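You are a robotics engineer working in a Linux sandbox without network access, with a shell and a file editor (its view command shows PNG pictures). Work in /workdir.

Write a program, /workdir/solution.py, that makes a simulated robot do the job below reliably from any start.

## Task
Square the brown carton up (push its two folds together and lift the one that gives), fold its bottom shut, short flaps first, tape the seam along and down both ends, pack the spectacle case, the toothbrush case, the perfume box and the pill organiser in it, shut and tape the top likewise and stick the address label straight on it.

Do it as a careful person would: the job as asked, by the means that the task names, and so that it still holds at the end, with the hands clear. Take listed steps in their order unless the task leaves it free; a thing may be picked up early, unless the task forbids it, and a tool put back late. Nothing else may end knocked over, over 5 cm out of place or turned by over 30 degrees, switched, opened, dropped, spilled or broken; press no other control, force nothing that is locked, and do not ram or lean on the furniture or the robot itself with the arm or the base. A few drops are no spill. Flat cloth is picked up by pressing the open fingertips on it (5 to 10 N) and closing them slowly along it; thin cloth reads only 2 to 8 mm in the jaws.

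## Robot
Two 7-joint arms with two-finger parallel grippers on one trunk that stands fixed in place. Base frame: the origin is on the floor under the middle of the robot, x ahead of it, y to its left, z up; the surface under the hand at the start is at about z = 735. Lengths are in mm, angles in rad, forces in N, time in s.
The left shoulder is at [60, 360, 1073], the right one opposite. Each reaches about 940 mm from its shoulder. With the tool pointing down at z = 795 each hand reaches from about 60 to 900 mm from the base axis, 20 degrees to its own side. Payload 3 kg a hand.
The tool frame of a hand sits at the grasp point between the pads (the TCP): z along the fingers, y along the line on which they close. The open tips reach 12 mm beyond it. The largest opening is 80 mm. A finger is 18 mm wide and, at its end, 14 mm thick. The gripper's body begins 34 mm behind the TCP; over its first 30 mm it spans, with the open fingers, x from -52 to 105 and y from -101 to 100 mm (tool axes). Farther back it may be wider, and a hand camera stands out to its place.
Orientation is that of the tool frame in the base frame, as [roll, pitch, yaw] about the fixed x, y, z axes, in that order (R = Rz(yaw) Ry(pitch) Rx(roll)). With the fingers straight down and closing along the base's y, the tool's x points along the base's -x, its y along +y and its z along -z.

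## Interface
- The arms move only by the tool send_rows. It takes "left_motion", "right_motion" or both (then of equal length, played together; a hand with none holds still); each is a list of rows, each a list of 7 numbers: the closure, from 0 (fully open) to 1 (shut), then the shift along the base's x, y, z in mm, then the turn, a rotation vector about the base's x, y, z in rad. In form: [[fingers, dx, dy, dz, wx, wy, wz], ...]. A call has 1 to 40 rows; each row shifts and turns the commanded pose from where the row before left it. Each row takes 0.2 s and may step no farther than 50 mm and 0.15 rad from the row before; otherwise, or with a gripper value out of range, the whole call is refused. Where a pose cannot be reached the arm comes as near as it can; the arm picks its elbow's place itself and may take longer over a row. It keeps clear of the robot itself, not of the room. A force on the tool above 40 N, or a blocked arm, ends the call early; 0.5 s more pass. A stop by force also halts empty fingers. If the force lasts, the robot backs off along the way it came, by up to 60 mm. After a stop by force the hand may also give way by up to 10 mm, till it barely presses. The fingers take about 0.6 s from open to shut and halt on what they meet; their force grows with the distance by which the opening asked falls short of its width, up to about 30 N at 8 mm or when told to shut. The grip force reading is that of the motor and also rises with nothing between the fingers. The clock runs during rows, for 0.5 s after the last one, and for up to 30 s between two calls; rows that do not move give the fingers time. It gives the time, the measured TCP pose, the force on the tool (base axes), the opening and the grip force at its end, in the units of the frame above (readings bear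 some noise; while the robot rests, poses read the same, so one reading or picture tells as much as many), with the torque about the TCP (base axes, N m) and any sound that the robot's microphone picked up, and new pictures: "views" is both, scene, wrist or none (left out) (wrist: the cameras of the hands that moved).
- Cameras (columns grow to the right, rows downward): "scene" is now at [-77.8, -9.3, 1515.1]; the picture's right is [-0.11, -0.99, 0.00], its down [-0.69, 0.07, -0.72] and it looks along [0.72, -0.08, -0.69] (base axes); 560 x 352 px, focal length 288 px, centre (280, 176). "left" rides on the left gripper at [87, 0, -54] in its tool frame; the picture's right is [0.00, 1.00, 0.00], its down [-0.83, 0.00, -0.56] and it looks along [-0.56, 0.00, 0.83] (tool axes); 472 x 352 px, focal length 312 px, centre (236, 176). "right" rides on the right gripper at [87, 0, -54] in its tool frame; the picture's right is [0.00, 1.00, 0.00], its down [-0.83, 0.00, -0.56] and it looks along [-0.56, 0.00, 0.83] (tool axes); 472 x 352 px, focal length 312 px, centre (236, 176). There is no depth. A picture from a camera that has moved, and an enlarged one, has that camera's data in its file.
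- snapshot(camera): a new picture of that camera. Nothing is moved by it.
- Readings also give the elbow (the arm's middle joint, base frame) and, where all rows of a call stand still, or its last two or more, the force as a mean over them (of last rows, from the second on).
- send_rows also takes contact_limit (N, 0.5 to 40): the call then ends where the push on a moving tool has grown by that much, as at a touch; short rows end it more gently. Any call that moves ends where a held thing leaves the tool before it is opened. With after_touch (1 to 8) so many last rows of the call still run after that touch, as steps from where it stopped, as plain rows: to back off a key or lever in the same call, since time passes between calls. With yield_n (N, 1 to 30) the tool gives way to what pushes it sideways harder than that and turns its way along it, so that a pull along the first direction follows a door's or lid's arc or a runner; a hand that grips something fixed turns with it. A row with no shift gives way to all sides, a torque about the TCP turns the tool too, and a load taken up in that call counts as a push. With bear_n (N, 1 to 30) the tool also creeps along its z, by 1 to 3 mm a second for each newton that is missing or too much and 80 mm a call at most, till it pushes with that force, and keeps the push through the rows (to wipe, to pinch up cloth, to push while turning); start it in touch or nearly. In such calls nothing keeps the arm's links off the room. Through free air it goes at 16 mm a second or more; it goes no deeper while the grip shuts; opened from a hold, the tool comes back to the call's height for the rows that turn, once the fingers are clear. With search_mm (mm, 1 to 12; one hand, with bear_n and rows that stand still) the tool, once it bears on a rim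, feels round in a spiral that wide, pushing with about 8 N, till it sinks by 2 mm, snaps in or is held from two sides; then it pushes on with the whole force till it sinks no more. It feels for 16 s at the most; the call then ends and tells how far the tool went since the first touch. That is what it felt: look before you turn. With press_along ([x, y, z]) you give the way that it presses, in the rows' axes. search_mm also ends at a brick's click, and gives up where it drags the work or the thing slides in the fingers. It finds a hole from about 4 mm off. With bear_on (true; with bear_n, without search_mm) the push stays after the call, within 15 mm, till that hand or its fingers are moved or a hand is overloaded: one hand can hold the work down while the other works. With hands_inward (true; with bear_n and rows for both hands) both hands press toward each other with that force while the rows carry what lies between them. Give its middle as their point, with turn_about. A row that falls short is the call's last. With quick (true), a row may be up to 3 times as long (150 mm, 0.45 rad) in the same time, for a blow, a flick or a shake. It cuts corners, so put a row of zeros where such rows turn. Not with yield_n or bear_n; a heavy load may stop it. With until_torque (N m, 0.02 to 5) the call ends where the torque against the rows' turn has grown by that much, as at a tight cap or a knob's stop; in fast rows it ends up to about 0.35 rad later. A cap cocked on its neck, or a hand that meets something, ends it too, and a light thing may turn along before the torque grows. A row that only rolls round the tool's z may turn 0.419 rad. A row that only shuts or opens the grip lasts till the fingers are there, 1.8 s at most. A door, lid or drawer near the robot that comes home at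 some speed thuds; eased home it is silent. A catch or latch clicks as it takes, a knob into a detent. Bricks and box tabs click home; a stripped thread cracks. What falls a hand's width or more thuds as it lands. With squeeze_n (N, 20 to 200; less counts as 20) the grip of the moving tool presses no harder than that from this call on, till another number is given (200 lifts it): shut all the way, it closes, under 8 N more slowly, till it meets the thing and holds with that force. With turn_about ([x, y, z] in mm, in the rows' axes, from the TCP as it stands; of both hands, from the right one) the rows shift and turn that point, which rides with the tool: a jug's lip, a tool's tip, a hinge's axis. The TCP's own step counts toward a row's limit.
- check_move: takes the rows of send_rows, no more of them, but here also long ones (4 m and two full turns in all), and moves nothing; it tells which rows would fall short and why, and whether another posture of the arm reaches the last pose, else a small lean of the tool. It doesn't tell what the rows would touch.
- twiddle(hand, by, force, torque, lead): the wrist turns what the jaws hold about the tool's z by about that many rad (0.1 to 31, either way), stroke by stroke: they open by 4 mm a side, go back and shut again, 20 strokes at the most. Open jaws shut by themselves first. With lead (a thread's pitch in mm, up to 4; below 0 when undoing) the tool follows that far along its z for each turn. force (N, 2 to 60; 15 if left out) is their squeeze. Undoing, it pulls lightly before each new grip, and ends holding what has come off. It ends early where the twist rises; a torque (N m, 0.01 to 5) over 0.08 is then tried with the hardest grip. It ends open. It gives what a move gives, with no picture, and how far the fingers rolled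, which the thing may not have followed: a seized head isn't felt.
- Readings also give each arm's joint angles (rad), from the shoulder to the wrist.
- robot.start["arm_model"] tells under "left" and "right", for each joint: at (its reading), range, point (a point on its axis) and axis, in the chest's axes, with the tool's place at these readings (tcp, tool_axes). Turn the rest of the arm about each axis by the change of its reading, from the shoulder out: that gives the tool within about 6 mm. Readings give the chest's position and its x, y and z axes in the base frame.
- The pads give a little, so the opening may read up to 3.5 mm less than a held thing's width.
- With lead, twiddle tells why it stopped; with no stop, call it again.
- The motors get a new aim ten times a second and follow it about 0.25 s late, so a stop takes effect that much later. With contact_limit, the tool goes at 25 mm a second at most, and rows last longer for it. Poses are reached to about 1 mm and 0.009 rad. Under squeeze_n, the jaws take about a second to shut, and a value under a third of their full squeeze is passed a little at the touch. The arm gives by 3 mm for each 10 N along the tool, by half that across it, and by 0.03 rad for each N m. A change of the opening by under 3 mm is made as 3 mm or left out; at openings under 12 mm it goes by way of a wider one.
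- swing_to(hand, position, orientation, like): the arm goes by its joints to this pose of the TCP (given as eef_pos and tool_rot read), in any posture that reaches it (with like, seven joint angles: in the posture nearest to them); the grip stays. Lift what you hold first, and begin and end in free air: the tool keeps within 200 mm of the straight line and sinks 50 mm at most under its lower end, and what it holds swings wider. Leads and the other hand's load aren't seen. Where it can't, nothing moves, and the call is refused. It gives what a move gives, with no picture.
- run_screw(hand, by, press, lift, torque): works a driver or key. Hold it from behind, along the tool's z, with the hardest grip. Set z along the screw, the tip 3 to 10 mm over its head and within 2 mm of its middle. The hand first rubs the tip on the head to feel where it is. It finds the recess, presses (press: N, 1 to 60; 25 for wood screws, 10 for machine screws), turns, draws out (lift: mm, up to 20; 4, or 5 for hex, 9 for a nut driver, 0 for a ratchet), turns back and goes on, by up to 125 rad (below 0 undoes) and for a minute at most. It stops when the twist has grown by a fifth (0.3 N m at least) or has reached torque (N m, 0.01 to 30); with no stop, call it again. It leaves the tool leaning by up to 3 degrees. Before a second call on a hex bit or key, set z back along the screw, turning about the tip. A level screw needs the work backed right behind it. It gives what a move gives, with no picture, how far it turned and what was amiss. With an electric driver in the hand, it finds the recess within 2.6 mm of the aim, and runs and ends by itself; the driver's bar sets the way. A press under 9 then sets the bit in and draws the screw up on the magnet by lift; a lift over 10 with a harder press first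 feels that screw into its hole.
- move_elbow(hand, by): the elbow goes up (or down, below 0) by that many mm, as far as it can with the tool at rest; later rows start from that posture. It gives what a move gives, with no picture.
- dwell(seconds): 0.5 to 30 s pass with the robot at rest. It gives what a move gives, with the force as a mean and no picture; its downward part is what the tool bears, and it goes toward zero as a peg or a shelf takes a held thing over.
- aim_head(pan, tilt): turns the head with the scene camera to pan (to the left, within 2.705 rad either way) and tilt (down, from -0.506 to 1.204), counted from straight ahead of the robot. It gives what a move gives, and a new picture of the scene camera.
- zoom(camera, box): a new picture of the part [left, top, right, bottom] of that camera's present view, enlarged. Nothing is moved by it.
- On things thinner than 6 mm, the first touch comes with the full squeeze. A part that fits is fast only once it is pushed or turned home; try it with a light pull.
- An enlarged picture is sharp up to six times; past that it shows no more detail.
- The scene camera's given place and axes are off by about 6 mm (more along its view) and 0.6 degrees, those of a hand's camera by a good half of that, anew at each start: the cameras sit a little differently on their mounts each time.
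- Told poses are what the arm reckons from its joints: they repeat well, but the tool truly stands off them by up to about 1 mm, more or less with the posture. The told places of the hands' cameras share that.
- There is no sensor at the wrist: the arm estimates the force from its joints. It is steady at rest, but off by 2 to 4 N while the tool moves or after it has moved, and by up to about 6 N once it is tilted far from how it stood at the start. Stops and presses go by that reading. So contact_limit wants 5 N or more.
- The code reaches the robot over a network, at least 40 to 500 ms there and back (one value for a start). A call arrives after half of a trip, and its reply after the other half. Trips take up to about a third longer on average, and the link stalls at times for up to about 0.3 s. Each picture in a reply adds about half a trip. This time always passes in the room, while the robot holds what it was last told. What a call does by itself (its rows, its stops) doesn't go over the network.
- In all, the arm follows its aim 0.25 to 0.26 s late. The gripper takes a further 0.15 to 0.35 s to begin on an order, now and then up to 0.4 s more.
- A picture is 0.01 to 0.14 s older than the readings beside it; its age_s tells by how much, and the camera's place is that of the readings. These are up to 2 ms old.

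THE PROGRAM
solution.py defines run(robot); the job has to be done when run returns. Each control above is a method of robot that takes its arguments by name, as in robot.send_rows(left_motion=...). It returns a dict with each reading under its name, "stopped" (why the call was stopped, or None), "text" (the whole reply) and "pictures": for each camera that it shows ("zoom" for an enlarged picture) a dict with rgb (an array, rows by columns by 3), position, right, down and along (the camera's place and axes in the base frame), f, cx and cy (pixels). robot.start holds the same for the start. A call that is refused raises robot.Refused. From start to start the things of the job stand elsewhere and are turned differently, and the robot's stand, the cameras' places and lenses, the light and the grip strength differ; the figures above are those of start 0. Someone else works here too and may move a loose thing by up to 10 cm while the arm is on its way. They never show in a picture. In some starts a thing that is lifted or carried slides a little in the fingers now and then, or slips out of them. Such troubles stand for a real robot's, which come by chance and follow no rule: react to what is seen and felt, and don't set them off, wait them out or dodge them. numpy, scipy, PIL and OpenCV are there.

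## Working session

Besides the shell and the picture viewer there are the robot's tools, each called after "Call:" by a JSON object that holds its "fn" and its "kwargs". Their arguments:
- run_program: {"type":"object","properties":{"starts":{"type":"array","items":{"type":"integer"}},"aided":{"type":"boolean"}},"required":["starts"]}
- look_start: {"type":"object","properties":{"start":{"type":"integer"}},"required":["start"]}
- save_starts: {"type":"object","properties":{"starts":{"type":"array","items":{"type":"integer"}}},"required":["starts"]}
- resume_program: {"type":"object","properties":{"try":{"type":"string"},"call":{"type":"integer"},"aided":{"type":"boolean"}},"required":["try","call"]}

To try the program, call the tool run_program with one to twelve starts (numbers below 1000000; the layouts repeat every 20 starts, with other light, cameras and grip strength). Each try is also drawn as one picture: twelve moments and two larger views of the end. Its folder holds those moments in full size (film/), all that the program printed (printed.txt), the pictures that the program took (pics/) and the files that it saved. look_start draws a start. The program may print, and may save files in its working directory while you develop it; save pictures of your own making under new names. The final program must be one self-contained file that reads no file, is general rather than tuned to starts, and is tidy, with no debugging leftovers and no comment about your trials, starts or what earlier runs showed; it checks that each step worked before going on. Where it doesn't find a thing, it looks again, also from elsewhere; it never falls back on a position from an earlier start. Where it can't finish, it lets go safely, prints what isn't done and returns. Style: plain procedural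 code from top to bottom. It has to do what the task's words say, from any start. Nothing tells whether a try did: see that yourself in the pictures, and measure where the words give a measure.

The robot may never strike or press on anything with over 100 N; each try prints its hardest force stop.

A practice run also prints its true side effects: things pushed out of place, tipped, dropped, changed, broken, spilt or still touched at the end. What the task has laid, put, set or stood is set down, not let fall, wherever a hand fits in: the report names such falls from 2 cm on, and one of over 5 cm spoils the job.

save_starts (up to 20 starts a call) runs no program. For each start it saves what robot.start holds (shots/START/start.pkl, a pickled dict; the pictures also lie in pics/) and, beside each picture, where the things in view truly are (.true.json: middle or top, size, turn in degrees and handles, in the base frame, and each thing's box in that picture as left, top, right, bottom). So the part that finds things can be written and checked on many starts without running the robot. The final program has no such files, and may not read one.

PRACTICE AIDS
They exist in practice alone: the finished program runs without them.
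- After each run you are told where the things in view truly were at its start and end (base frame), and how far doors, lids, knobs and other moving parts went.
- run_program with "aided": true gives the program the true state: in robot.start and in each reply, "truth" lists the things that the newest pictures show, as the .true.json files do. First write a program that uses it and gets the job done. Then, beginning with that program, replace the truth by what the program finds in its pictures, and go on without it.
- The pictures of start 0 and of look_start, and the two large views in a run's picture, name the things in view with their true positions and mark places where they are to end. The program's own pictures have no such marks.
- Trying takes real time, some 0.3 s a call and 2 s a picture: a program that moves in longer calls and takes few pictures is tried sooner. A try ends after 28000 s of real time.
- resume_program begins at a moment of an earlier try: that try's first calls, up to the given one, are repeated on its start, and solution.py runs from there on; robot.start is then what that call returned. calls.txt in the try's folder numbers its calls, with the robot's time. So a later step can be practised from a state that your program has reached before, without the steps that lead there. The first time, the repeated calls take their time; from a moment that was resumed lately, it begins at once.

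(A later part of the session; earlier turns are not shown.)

Call:
{"fn": "run_program", "kwargs": {"starts": [51,56,40,55], "aided": true}}

```text
start 51: the program ran to its end; ended at 593 s after 356 calls; force stops 0; side effects: lp carton back bottom is still touched; lp carton front bottom is still touched; picture: runs/098_start51/film.png
truly, at the start (base frame, mm): brown carton middle [681.0, 51.0, 737.0], turned -87.0 degrees; spectacle case middle [734.0, 364.0, 752.0], turned 178.0 degrees; brown carton inside top [637.0, 49.0, 823.0], turned -87.0 degrees; toothbrush case middle [699.0, -358.0, 748.0], turned -94.0 degrees; perfume box middle [700.0, 249.0, 753.0], turned -137.0 degrees; pill organiser middle [641.0, -369.0, 746.0], turned -93.0 degrees; address label middle [870.0, 265.0, 810.0], turned -78.0 degrees; brown carton back bottom flap middle [597.0, -124.0, 747.0], turned to 0.0 degrees (shut 90.0, open 0.0); brown carton back wall middle [691.0, -118.0, 747.0], turned to 178.0 degrees (shut 90.0, open 0.0); brown carton back top flap middle [785.0, -113.0, 747.0], turned to 0.0 degrees (shut 90.0, open 0.0); brown carton front bottom flap middle [588.0, 46.0, 737.0], turned to 0.0 degrees (shut 90.0, open 0.0); brown carton left bottom flap middle [589.0, 81.0, 744.0], turned to 0.0 degrees (shut 90.0, open 0.0); brown carton left wall middle [679.0, 86.0, 744.0], turned to 2.0 degrees (shut 90.0, open 0.0); brown carton left top flap middle [769.0, 92.0, 744.0], turned to 0.0 degrees (shut 90.0, open 0.0); red tape gun middle [817.0, -394.0, 764.0], turned -89.0 degrees; label feeder middle [895.0, 270.0, 772.0], turned -78.0 degrees
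truly, at the end (base frame, mm): brown carton middle [625.0, -69.0, 871.0], turned -47.0 degrees; spectacle case middle [734.0, 364.0, 752.0], turned 178.0 degrees; brown carton inside top [688.0, -9.0, 916.0], turned -47.0 degrees; toothbrush case middle [705.0, -379.0, 748.0], turned -94.0 degrees; perfume box middle [720.0, 268.0, 753.0], turned -137.0 degrees; pill organiser middle [641.0, -369.0, 746.0], turned -93.0 degrees; address label middle [870.0, 265.0, 810.0], turned -78.0 degrees; brown carton left bottom flap middle [635.0, 48.0, 918.0], turned to 90.0 degrees (shut 90.0, open 0.0); brown carton back bottom flap middle [720.0, 20.0, 922.0], turned to 90.3 degrees (shut 90.0, open 0.0); brown carton front bottom flap middle [656.0, -39.0, 922.0], turned to 90.3 degrees (shut 90.0, open 0.0); brown carton left wall middle [606.0, 80.0, 871.0], turned to 89.9 degrees (shut 90.0, open 0.0); brown carton back wall middle [752.0, 50.0, 871.0], turned to 90.1 degrees (shut 90.0, open 0.0); brown carton right bottom flap middle [742.0, -67.0, 918.0], turned to 90.0 degrees (shut 90.0, open 0.0); brown carton left top flap middle [606.0, 80.0, 782.0], turned to 0.0 degrees (shut 90.0, open 0.0); brown carton back top flap middle [751.0, 48.0, 778.0], turned to 2.1 degrees (shut 90.0, open 0.0); brown carton front top flap middle [625.0, -68.0, 778.0], turned to 0.3 degrees (shut 90.0, open 0.0)
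truly, parts that move: brown carton back bottom flap turns from 90 (shut) to 0 (open) degrees: 0 at the start, -1.1 to 90.3 on the way, 90.3 at the end; brown carton back wall turns from 90 (shut) to 0 (open) degrees: 178 at the start, 51 to 178 on the way, 90.1 at the end; brown carton back top flap turns from 90 (shut) to 0 (open) degrees: 0 at the start, -0.1 to 2.7 on the way, 2.1 at the end; brown carton front bottom flap turns from 90 (shut) to 0 (open) degrees: 0 at the start, -1 to 90.3 on the way, 90.3 at the end; brown carton left bottom flap turns from 90 (shut) to 0 (open) degrees: 0 at the start, 0 to 98.7 on the way, 90 at the end; brown carton left wall turns from 90 (shut) to 0 (open) degrees: 2 at the start, 2 to 129 on the way, 89.9 at the end; brown carton left top flap turns from 90 (shut) to 0 (open) degrees: 0 at the start, 0 to 0 on the way, 0 at the end; brown carton front top flap turns from 90 (shut) to 0 (open) degrees: 0 at the start, -0.1 to 2 on the way, 0.3 at the end
Trying again, because the tape gun does not keep still
Trying again, because the tape gun does not keep still
Trying again, because the tape gun does not keep still

start 56: the program ran to its end; ended at 247 s after 130 calls; force stops 0; side effects: lp carton back bottom is still touched; lp carton front bottom is still touched; lp gun is still touched; picture: runs/098_start56/film.png
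truly, at the start (base frame, mm): brown carton middle [737.0, 53.0, 737.0], turned -90.0 degrees; spectacle case middle [622.0, 313.0, 752.0], turned -88.0 degrees; brown carton inside top [692.0, 53.0, 823.0], turned -90.0 degrees; toothbrush case middle [692.0, -372.0, 748.0], turned -92.0 degrees; perfume box middle [729.0, 304.0, 753.0], turned 129.0 degrees; pill organiser middle [603.0, -428.0, 746.0], turned 126.0 degrees; address label middle [837.0, 313.0, 810.0], turned -90.0 degrees; brown carton back bottom flap middle [643.0, -117.0, 747.0], turned to 0.0 degrees (shut 90.0, open 0.0); brown carton left bottom flap middle [647.0, 88.0, 744.0], turned to 0.0 degrees (shut 90.0, open 0.0); brown carton back wall middle [737.0, -117.0, 747.0], turned to 178.0 degrees (shut 90.0, open 0.0); brown carton front bottom flap middle [643.0, 53.0, 737.0], turned to 0.0 degrees (shut 90.0, open 0.0); brown carton left wall middle [737.0, 88.0, 744.0], turned to 2.0 degrees (shut 90.0, open 0.0); brown carton back top flap middle [831.0, -117.0, 747.0], turned to 0.0 degrees (shut 90.0, open 0.0); label feeder middle [863.0, 313.0, 772.0], turned -90.0 degrees; brown carton left top flap middle [827.0, 88.0, 744.0], turned to 0.0 degrees (shut 90.0, open 0.0); brown carton front top flap middle [831.0, 53.0, 737.0], turned to 0.0 degrees (shut 90.0, open 0.0)
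truly, at the end (base frame, mm): brown carton middle [622.0, -72.0, 871.0], turned -47.0 degrees; spectacle case middle [622.0, 313.0, 752.0], turned -88.0 degrees; brown carton inside top [686.0, -13.0, 916.0], turned -47.0 degrees; toothbrush case middle [692.0, -372.0, 748.0], turned -92.0 degrees; perfume box middle [729.0, 304.0, 753.0], turned 129.0 degrees; pill organiser middle [603.0, -428.0, 746.0], turned 126.0 degrees; address label middle [837.0, 313.0, 810.0], turned -90.0 degrees; brown carton left bottom flap middle [632.0, 45.0, 918.0], turned to 90.0 degrees (shut 90.0, open 0.0); brown carton back bottom flap middle [718.0, 17.0, 922.0], turned to 90.3 degrees (shut 90.0, open 0.0); brown carton front bottom flap middle [654.0, -43.0, 922.0], turned to 90.3 degrees (shut 90.0, open 0.0); brown carton left wall middle [603.0, 77.0, 871.0], turned to 90.0 degrees (shut 90.0, open 0.0); brown carton back wall middle [749.0, 46.0, 871.0], turned to 90.0 degrees (shut 90.0, open 0.0); brown carton right bottom flap middle [739.0, -71.0, 918.0], turned to 90.0 degrees (shut 90.0, open 0.0); red tape gun middle [793.0, -465.0, 948.0], turned -41.0 degrees; brown carton left top flap middle [603.0, 77.0, 782.0], turned to -0.0 degrees (shut 90.0, open 0.0); brown carton back top flap middle [748.0, 45.0, 778.0], turned to 2.2 degrees (shut 90.0, open 0.0)
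truly, parts that move: brown carton back bottom flap turns from 90 (shut) to 0 (open) degrees: 0 at the start, -0.8 to 90.3 on the way, 90.3 at the end; brown carton left bottom flap turns from 90 (shut) to 0 (open) degrees: 0 at the start, 0 to 98.6 on the way, 90 at the end; brown carton back wall turns from 90 (shut) to 0 (open) degrees: 178 at the start, 50.9 to 178 on the way, 90 at the end; brown carton front bottom flap turns from 90 (shut) to 0 (open) degrees: 0 at the start, -1.5 to 90.3 on the way, 90.3 at the end; brown carton left wall turns from 90 (shut) to 0 (open) degrees: 2 at the start, 2 to 129.1 on the way, 90 at the end; brown carton back top flap turns from 90 (shut) to 0 (open) degrees: 0 at the start, 0 to 2.2 on the way, 2.2 at the end; brown carton left top flap turns from 90 (shut) to 0 (open) degrees: 0 at the start, 0 to 0 on the way, -0 at the end; brown carton front top flap turns from 90 (shut) to 0 (open) degrees: 0 at the start, 0 to 1.9 on the way, 0.4 at the end

start 40: the program ran to its end; ended at 531 s after 286 calls; force stops 0; side effects: lp carton back bottom is still touched; lp carton front bottom is still touched; picture: runs/098_start40/film.png
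truly, at the start (base frame, mm): brown carton middle [703.0, -30.0, 737.0], turned -99.0 degrees; spectacle case middle [616.0, 215.0, 752.0], turned -89.0 degrees; brown carton inside top [659.0, -24.0, 823.0], turned -99.0 degrees; toothbrush case middle [669.0, -424.0, 748.0], turned -88.0 degrees; perfume box middle [706.0, 298.0, 753.0], turned -166.0 degrees; pill organiser middle [606.0, -430.0, 746.0], turned 81.0 degrees; address label middle [848.0, 165.0, 810.0], turned -89.0 degrees; brown carton back bottom flap middle [585.0, -184.0, 747.0], turned to 0.0 degrees (shut 90.0, open 0.0); brown carton back wall middle [678.0, -198.0, 747.0], turned to 178.0 degrees (shut 90.0, open 0.0); brown carton back top flap middle [770.0, -212.0, 747.0], turned to 0.0 degrees (shut 90.0, open 0.0); brown carton left bottom flap middle [619.0, 18.0, 744.0], turned to 0.0 degrees (shut 90.0, open 0.0); brown carton front bottom flap middle [610.0, -16.0, 737.0], turned to 0.0 degrees (shut 90.0, open 0.0); brown carton left wall middle [708.0, 4.0, 744.0], turned to 2.0 degrees (shut 90.0, open 0.0); brown carton front top flap middle [796.0, -44.0, 737.0], turned to 0.0 degrees (shut 90.0, open 0.0); label feeder middle [874.0, 165.0, 772.0], turned -89.0 degrees; brown carton left top flap middle [797.0, -9.0, 744.0], turned to 0.0 degrees (shut 90.0, open 0.0)
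truly, at the end (base frame, mm): brown carton middle [617.0, -138.0, 871.0], turned -49.0 degrees; spectacle case middle [616.0, 215.0, 752.0], turned -89.0 degrees; brown carton inside top [682.0, -81.0, 916.0], turned -49.0 degrees; toothbrush case middle [714.0, -465.0, 748.0], turned -89.0 degrees; perfume box middle [706.0, 298.0, 753.0], turned -166.0 degrees; pill organiser middle [606.0, -430.0, 746.0], turned 81.0 degrees; address label middle [848.0, 165.0, 810.0], turned -89.0 degrees; brown carton left bottom flap middle [631.0, -21.0, 918.0], turned to 90.0 degrees (shut 90.0, open 0.0); brown carton back bottom flap middle [715.0, -52.0, 922.0], turned to 90.3 degrees (shut 90.0, open 0.0); brown carton front bottom flap middle [649.0, -109.0, 922.0], turned to 90.3 degrees (shut 90.0, open 0.0); brown carton left wall middle [602.0, 11.0, 871.0], turned to 89.9 degrees (shut 90.0, open 0.0); brown carton back wall middle [748.0, -24.0, 871.0], turned to 90.1 degrees (shut 90.0, open 0.0); brown carton left top flap middle [602.0, 11.0, 782.0], turned to -0.0 degrees (shut 90.0, open 0.0); brown carton back top flap middle [747.0, -25.0, 778.0], turned to 2.1 degrees (shut 90.0, open 0.0); brown carton front top flap middle [617.0, -137.0, 778.0], turned to 0.7 degrees (shut 90.0, open 0.0); red tape gun middle [800.0, -558.0, 770.0], turned -29.0 degrees
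truly, parts that move: brown carton back bottom flap turns from 90 (shut) to 0 (open) degrees: 0 at the start, -0.4 to 90.3 on the way, 90.3 at the end; brown carton back wall turns from 90 (shut) to 0 (open) degrees: 178 at the start, 50.4 to 178 on the way, 90.1 at the end; brown carton back top flap turns from 90 (shut) to 0 (open) degrees: 0 at the start, -0.1 to 2.5 on the way, 2.1 at the end; brown carton left bottom flap turns from 90 (shut) to 0 (open) degrees: 0 at the start, 0 to 99.4 on the way, 90 at the end; brown carton front bottom flap turns from 90 (shut) to 0 (open) degrees: 0 at the start, -1.5 to 90.3 on the way, 90.3 at the end; brown carton left wall turns from 90 (shut) to 0 (open) degrees: 2 at the start, 2 to 129.6 on the way, 89.9 at the end; brown carton front top flap turns from 90 (shut) to 0 (open) degrees: 0 at the start, 0 to 2.6 on the way, 0.7 at the end; brown carton left top flap turns from 90 (shut) to 0 (open) degrees: 0 at the start, 0 to 0 on the way, -0 at the end
Trying again, because the tape gun does not keep still
Trying again, because the tape gun does not keep still
Trying again, because the tape gun does not keep still

start 55: the program ran to its end; ended at 209 s after 126 calls; force stops 6, the hardest at 64 N; side effects: lp carton left bottom is still touched; picture: runs/098_start55/film.png
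truly, at the start (base frame, mm): spectacle case middle [770.0, 271.0, 752.0], turned 172.0 degrees; brown carton inside top [699.0, -43.0, 823.0], turned -85.0 degrees; toothbrush case middle [809.0, -458.0, 748.0], turned -89.0 degrees; perfume box middle [840.0, 164.0, 753.0], turned 66.0 degrees; pill organiser middle [714.0, -547.0, 746.0], turned -65.0 degrees; address label middle [947.0, 223.0, 810.0], turned -72.0 degrees; brown carton back bottom flap middle [665.0, -216.0, 747.0], turned to 0.0 degrees (shut 90.0, open 0.0); brown carton back wall middle [759.0, -208.0, 747.0], turned to 178.0 degrees (shut 90.0, open 0.0); brown carton front bottom flap middle [650.0, -47.0, 737.0], turned to 0.0 degrees (shut 90.0, open 0.0); brown carton left bottom flap middle [651.0, -12.0, 744.0], turned to 0.0 degrees (shut 90.0, open 0.0); brown carton back top flap middle [852.0, -200.0, 747.0], turned to 0.0 degrees (shut 90.0, open 0.0); brown carton left wall middle [741.0, -4.0, 744.0], turned to 2.0 degrees (shut 90.0, open 0.0); brown carton front top flap middle [837.0, -31.0, 737.0], turned to 0.0 degrees (shut 90.0, open 0.0)
truly, at the end (base frame, mm): brown carton middle [724.0, 70.0, 872.0], turned -130.0 degrees; spectacle case middle [770.0, 271.0, 752.0], turned 172.0 degrees; brown carton inside top [790.0, 14.0, 916.0], turned -130.0 degrees; toothbrush case middle [767.0, -459.0, 748.0], turned -90.0 degrees; perfume box middle [843.0, 163.0, 753.0], turned 69.0 degrees; pill organiser middle [714.0, -547.0, 746.0], turned -65.0 degrees; address label middle [947.0, 223.0, 810.0], turned -72.0 degrees; brown carton left bottom flap middle [803.0, 75.0, 961.0], turned to 0.5 degrees (shut 90.0, open 0.0); brown carton left wall middle [803.0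, 75.0, 871.0], turned to 39.1 degrees (shut 90.0, open 0.0); brown carton front bottom flap middle [723.0, 71.0, 965.0], turned to -1.4 degrees (shut 90.0, open 0.0); brown carton left top flap middle [803.0, 75.0, 782.0], turned to 0.5 degrees (shut 90.0, open 0.0); brown carton front top flap middle [723.0, 71.0, 778.0], turned to -0.8 degrees (shut 90.0, open 0.0); label feeder middle [972.0, 231.0, 772.0], turned -72.0 degrees; brown carton back bottom flap middle [723.0, -102.0, 966.0], turned to -0.0 degrees (shut 90.0, open 0.0); brown carton back wall middle [723.0, -102.0, 872.0], turned to 140.9 degrees (shut 90.0, open 0.0); brown carton right bottom flap middle [644.0, -107.0, 962.0], turned to 0.0 degrees (shut 90.0, open 0.0)
truly, parts that move: brown carton back bottom flap turns from 90 (shut) to 0 (open) degrees: 0 at the start, 0 to 0 on the way, -0 at the end; brown carton back wall turns from 90 (shut) to 0 (open) degrees: 178 at the start, 92 to 178 on the way, 140.9 at the end; brown carton front bottom flap turns from 90 (shut) to 0 (open) degrees: 0 at the start, -1.4 to 0.1 on the way, -1.4 at the end; brown carton left bottom flap turns from 90 (shut) to 0 (open) degrees: 0 at the start, 0 to 0.6 on the way, 0.5 at the end; brown carton back top flap turns from 90 (shut) to 0 (open) degrees: 0 at the start, 0 to 2.2 on the way, 1.8 at the end; brown carton left wall turns from 90 (shut) to 0 (open) degrees: 2 at the start, 2 to 88 on the way, 39.1 at the end; brown carton front top flap turns from 90 (shut) to 0 (open) degrees: 0 at the start, -1 to 0 on the way, -0.8 at the end; brown carton left top flap turns from 90 (shut) to 0 (open) degrees: 0 at the start, 0 to 0.5 on the way, 0.5 at the end
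Trying again, because the carton does not stand as it should
Trying again, because a swing was stopped: stopped (left hand): the force on the tool passed its limit at 60 N (the readings are from after the stop); the commanded pose is now the measured one
Trying again, because a swing was stopped: stopped (left hand): the force on the tool passed its limit at 58 N (the readings are from after the stop); the commanded pose is now the measured one
Trying again, because a swing was stopped: stopped (left hand): the force on the tool passed its limit at 64 N (the readings are from after the stop); the commanded pose is now the measured one
Trying again, because a swing was stopped: stopped (left hand): the force on the tool passed its limit at 60 N (the readings are from after the stop); the commanded pose is now the measured one
Trying again, because a swing was stopped: stopped (left hand): the force on the tool passed its limit at 63 N (the readings are from after the stop); the commanded pose is now the measured one
```

```bash
cd /workdir; for d in runs/098*; do echo == $d; grep -m1 "\] label" $d/log.txt | cut -c1-80; sed -n '/goal/,$p' $d/log.txt | grep -v "press\|hub\|carton" | sed "s/'size': [^]]*], //; s/  */ /g" | cut -c1-200; done
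```

```text
== runs/098_start40
[37] label  [847.9 165.1   1.1] err [-0.1  0.1  0.1] [1.0, 0.99]
[153] goal 50 [ 718.3 -490.1 -30.6]
[166] MISS right [ 1.5 -0.7 9.1] F [2.0, 1.7, 14.0] [0.604, 1.066, -0.902, 1.721, 1.052, 0.915, -0.223]
[167] MISS right [ 0.3 -0.3 12. ] F [0.1, -0.1, -0.3] [0.604, 1.056, -0.902, 1.728, 1.045, 0.918, -0.225]
[170] {'name': 'red tape gun', 'centre': [800.0, -558.0, 770.0], 'yaw': -29.0, 'tilt': 173, 'foot_top_z': [723.0, 817.0], 'handles': [[727.0, -498.0, 780.0]]}
[170] == mark flipped t=320
[174] tape gun ('right',) [ 725.8 -499.1 -29.4] err [-1.2 -1.1 -0.4] [0.28, 0.27, 0.52, 0.27]
[178] tape gun ('right',) [ 716. -493.1 -29.9] err [-11. 4.9 -0.9] [0.86, 0.64]
[182] tape gun ('right',) [ 726.4 -499.2 -29.3] err [-0.6 -1.2 -0.3] [0.27, 0.39, 0.58, 0.58]
[187] tape gun ('right',) [ 716.2 -493. -29.8] err [-10.8 5. -0.8] [0.86, 0.66]
[191] tape gun ('right',) [ 726.3 -499.2 -29.4] err [-0.7 -1.2 -0.4] [0.27, 0.37, 0.58, 0.58]
[196] tape gun ('right',) [ 716. -493. -29.9] err [-11. 5. -0.9] [0.85, 0.67]
[196] PRINT Trying again, because the tape gun does not keep still
[204] tape gun ('right',) [ 726.4 -499. -29.4] err [-0.6 -1. -0.4] [0.27, 0.38, 0.59, 0.58]
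[209] tape gun ('right',) [ 716.1 -492.9 -29.9] err [-10.9 5.1 -0.9] [0.86, 0.65]
[213] tape gun ('right',) [ 726.1 -499.1 -29.4] err [-0.9 -1.1 -0.4] [0.27, 0.38, 0.58, 0.57]
[218] tape gun ('right',) [ 716.2 -493. -29.9] err [-10.8 5. -0.9] [0.86, 0.63]
[222] tape gun ('right',) [ 726.1 -499.1 -29.4] err [-0.9 -1.1 -0.4] [0.27, 0.4, 0.58, 0.58]
[226] tape gun ('right',) [ 715.9 -492.8 -29.7] err [-11.1 5.2 -0.7] [0.86, 0.64]
[226] PRINT Trying again, because the tape gun does not keep still
[234] tape gun ('right',) [ 726.2 -499.2 -29.4] err [-0.8 -1.2 -0.4] [0.27, 0.38, 0.58, 0.58]
[238] tape gun ('right',) [ 716. -493.1 -30. ] err [-11. 4.9 -1. ] [0.77, 0.65]
[242] tape gun ('right',) [ 726.4 -498.8 -29.4] err [-0.6 -0.8 -0.4] [0.28, 0.37, 0.58, 0.58]
[247] tape gun ('right',) [ 715.7 -493. -29.9] err [-11.3 5. -0.9] [0.85, 0.67]
[251] tape gun ('right',) [ 726.3 -499.2 -29.5] err [-0.7 -1.2 -0.5] [0.28, 0.38, 0.59, 0.59]
[256] tape gun ('right',) [ 716. -493.1 -29.9] err [-11. 4.9 -0.9] [0.85, 0.66]
[256] PRINT Trying again, because the tape gun does not keep still
[264] tape gun ('right',) [ 726.4 -499. -29.5] err [-0.6 -1. -0.5] [0.28, 0.38, 0.57, 0.58]
[269] tape gun ('right',) [ 716.1 -493.1 -29.9] err [-10.9 4.9 -0.9] [0.86, 0.65]
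[273] tape gun ('right',) [ 726.2 -499.1 -29.4] err [-0.8 -1.1 -0.4] [0.27, 0.38, 0.58, 0.58]
[277] tape gun ('right',) [ 716.1 -492.9 -29.9] err [-10.9 5.1 -0.9] [0.85, 0.64]
[281] tape gun ('right',) [ 726.2 -498.9 -29.4] err [-0.8 -0.9 -0.4] [0.27, 0.37, 0.58, 0.58]
[286] tape gun ('right',) [ 715.8 -492.9 -29.9] err [-11.2 5.1 -0.9] [0.85, 0.65]
[286] FAILED RuntimeError('the tape gun does not keep still') [('extra_step', 1884), ('attempt', 937), ('tape', 1551), ('attempt', 937), ('roll_strip', 1503), ('take_gun', 1459), ('grasp_gun', 1424), 
[286] l p[643.2 -32.9 938.4] F[-0.2 0.1 17.9] w80.0 g0.0 r p[ 703.9 -486.1 934.4] F[-0.4 0.5 -1.6] w49.9 g0.0 taken
== runs/098_start51
[37] label  [870.4 264.9  12. ] err [ 0.4 -0.1 -0. ] [1.0, 0.99]
[159] goal 30 [ 747.4 -319.2 -59. ]
[173] MISS right [ 3.3 -0.8 10.3] F [1.9, -0.2, 19.8] [0.541, 0.918, -0.518, 1.614, 0.597, 0.771, 0.789]
[174] MISS right [ 3.6 -0.9 9.8] F [2.2, -0.2, -0.1] [0.538, 0.92, -0.517, 1.609, 0.595, 0.778, 0.791]
[177] {'name': 'red tape gun', 'centre': [788.0, -418.0, 768.0], 'yaw': -59.0, 'tilt': 174, 'foot_top_z': [725.0, 812.0], 'handles': [[754.0, -329.0, 776.0]]}
[177] == mark flipped t=312
[184] tape gun ('right',) [ 770.9 -326.5 -63.7] err [16.9 2.5 -4.7] [0.17, 0.15, 0.27, 0.27, 0.22, 0.16, 0.6, 0.6]
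[192] tape gun ('right',) [ 770.7 -326.5 -63.7] err [16.7 2.5 -4.7] [0.38, 0.38, 0.43, 0.43, 0.22, 0.16, 0.62, 0.61]
[199] tape gun ('right',) [ 770.8 -326.6 -63.7] err [16.8 2.4 -4.7] [0.37, 0.37, 0.4, 0.41, 0.22, 0.16, 0.63, 0.63]
[207] tape gun ('right',) [ 770.8 -326.5 -63.8] err [16.8 2.5 -4.8] [0.36, 0.37, 0.41, 0.41, 0.24, 0.15, 0.61, 0.61]
[214] tape gun ('right',) [ 770.6 -326.4 -63.7] err [16.6 2.6 -4.7] [0.39, 0.37, 0.43, 0.43, 0.24, 0.17, 0.59, 0.61]
[221] tape gun ('right',) [ 770.6 -326.3 -63.8] err [16.6 2.7 -4.8] [0.4, 0.4, 0.42, 0.42, 0.22, 0.17, 0.63, 0.63]
[221] PRINT Trying again, because the tape gun does not keep still
[229] tape gun ('right',) [ 770.7 -326.5 -63.7] err [16.7 2.5 -4.7] [0.37, 0.36, 0.41, 0.4, 0.22, 0.18, 0.61, 0.6]
[236] tape gun ('right',) [ 770.8 -326.4 -63.8] err [16.8 2.6 -4.8] [0.36, 0.39, 0.42, 0.41, 0.22, 0.18, 0.62, 0.61]
[243] tape gun ('right',) [ 770.7 -326.5 -63.7] err [16.7 2.5 -4.7] [0.4, 0.39, 0.41, 0.42, 0.23, 0.17, 0.61, 0.6]
[251] tape gun ('right',) [ 770.8 -326.5 -63.8] err [16.8 2.5 -4.8] [0.35, 0.36, 0.37, 0.37, 0.24, 0.15, 0.61, 0.61]
[259] tape gun ('right',) [ 770.7 -326.5 -63.6] err [16.7 2.5 -4.6] [0.39, 0.37, 0.42, 0.43, 0.21, 0.18, 0.63, 0.63]
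[267] tape gun ('right',) [ 770.7 -326.6 -63.7] err [16.7 2.4 -4.7] [0.39, 0.4, 0.39, 0.39, 0.22, 0.16, 0.6, 0.6]
[267] PRINT Trying again, because the tape gun does not keep still
[276] tape gun ('right',) [ 770.6 -326.3 -63.7] err [16.6 2.7 -4.7] [0.4, 0.41, 0.39, 0.39, 0.23, 0.18, 0.62, 0.63]
[284] tape gun ('right',) [ 770.8 -326.7 -63.7] err [16.8 2.3 -4.7] [0.39, 0.39, 0.43, 0.42, 0.23, 0.17, 0.61, 0.61]
[291] tape gun ('right',) [ 770.8 -326.5 -63.7] err [16.8 2.5 -4.7] [0.38, 0.38, 0.45, 0.44, 0.23, 0.16, 0.6, 0.6]
[298] tape gun ('right',) [ 770.7 -326.5 -63.8] err [16.7 2.5 -4.8] [0.4, 0.41, 0.43, 0.4, 0.23, 0.16, 0.61, 0.61]
[305] tape gun ('right',) [ 770.7 -326.5 -63.8] err [16.7 2.5 -4.8] [0.36, 0.4, 0.41, 0.41, 0.24, 0.17, 0.61, 0.61]
[312] tape gun ('right',) [ 770.7 -326.4 -63.7] err [16.7 2.6 -4.7] [0.37, 0.37, 0.38, 0.38, 0.22, 0.16, 0.63, 0.63]
[312] PRINT Trying again, because the tape gun does not keep still
[321] tape gun ('right',) [ 770.7 -326.5 -63.7] err [16.7 2.5 -4.7] [0.39, 0.4, 0.39, 0.39, 0.23, 0.17, 0.61, 0.61]
[328] tape gun ('right',) [ 770.6 -326.4 -63.7] err [16.6 2.6 -4.7] [0.36, 0.37, 0.4, 0.4, 0.24, 0.17, 0.59, 0.6]
[335] tape gun ('right',) [ 770.7 -326.4 -63.8] err [16.7 2.6 -4.8] [0.39, 0.39, 0.46, 0.41, 0.22, 0.16, 0.61, 0.61]
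[342] tape gun ('right',) [ 770.6 -326.4 -63.7] err [16.6 2.6 -4.7] [0.36, 0.38, 0.43, 0.43, 0.22, 0.15, 0.6, 0.61]
[349] tape gun ('right',) [ 770.7 -326.5 -63.7] err [16.7 2.5 -4.7] [0.4, 0.39, 0.39, 0.41, 0.23, 0.16, 0.61, 0.61]
[356] tape gun ('right',) [ 770.6 -326.4 -63.8] err [16.6 2.6 -4.8] [0.41, 0.39, 0.41, 0.41, 0.23, 0.15, 0.61, 0.61]
[356] FAILED RuntimeError('the tape gun does not keep still') [('extra_step', 1884), ('attempt', 937), ('tape', 1551), ('attempt', 937), ('roll_strip', 1503), ('take_gun', 1459), ('grasp_gun', 1424), 
[356] l p[649.8 36.1 938.2] F[-1.5 0.1 17.7] w80.1 g0.0 r p[ 433.3 -359.9 1329.4] F[ 0.5 1.1 -0.7] w50.1 g0.0 6.07 times; it has an f, cx and cy of its own
== runs/098_start55
[37] label  [948.1 222.4  17.6] err [ 1.1 -0.6 -0.4] [1.0, 0.99]
== runs/098_start56
[37] label  [836.2 313.2   0. ] err [-0.8  0.2  0. ] [1.0, 0.98]
[125] goal 175 [ 854. -528.5 95.4]
[130] FAILED RuntimeError('out of the reach of the right arm') [('extra_step', 1882), ('enter', 877)]
[130] l p[644.5 34.1 938.1] F[-3.7 2.5 19.1] w79.5 g0.0 r p[ 731.5 -430.8 1056.2] F[ 0.1 0.6 -4.5] w22.1 g19.9 
```

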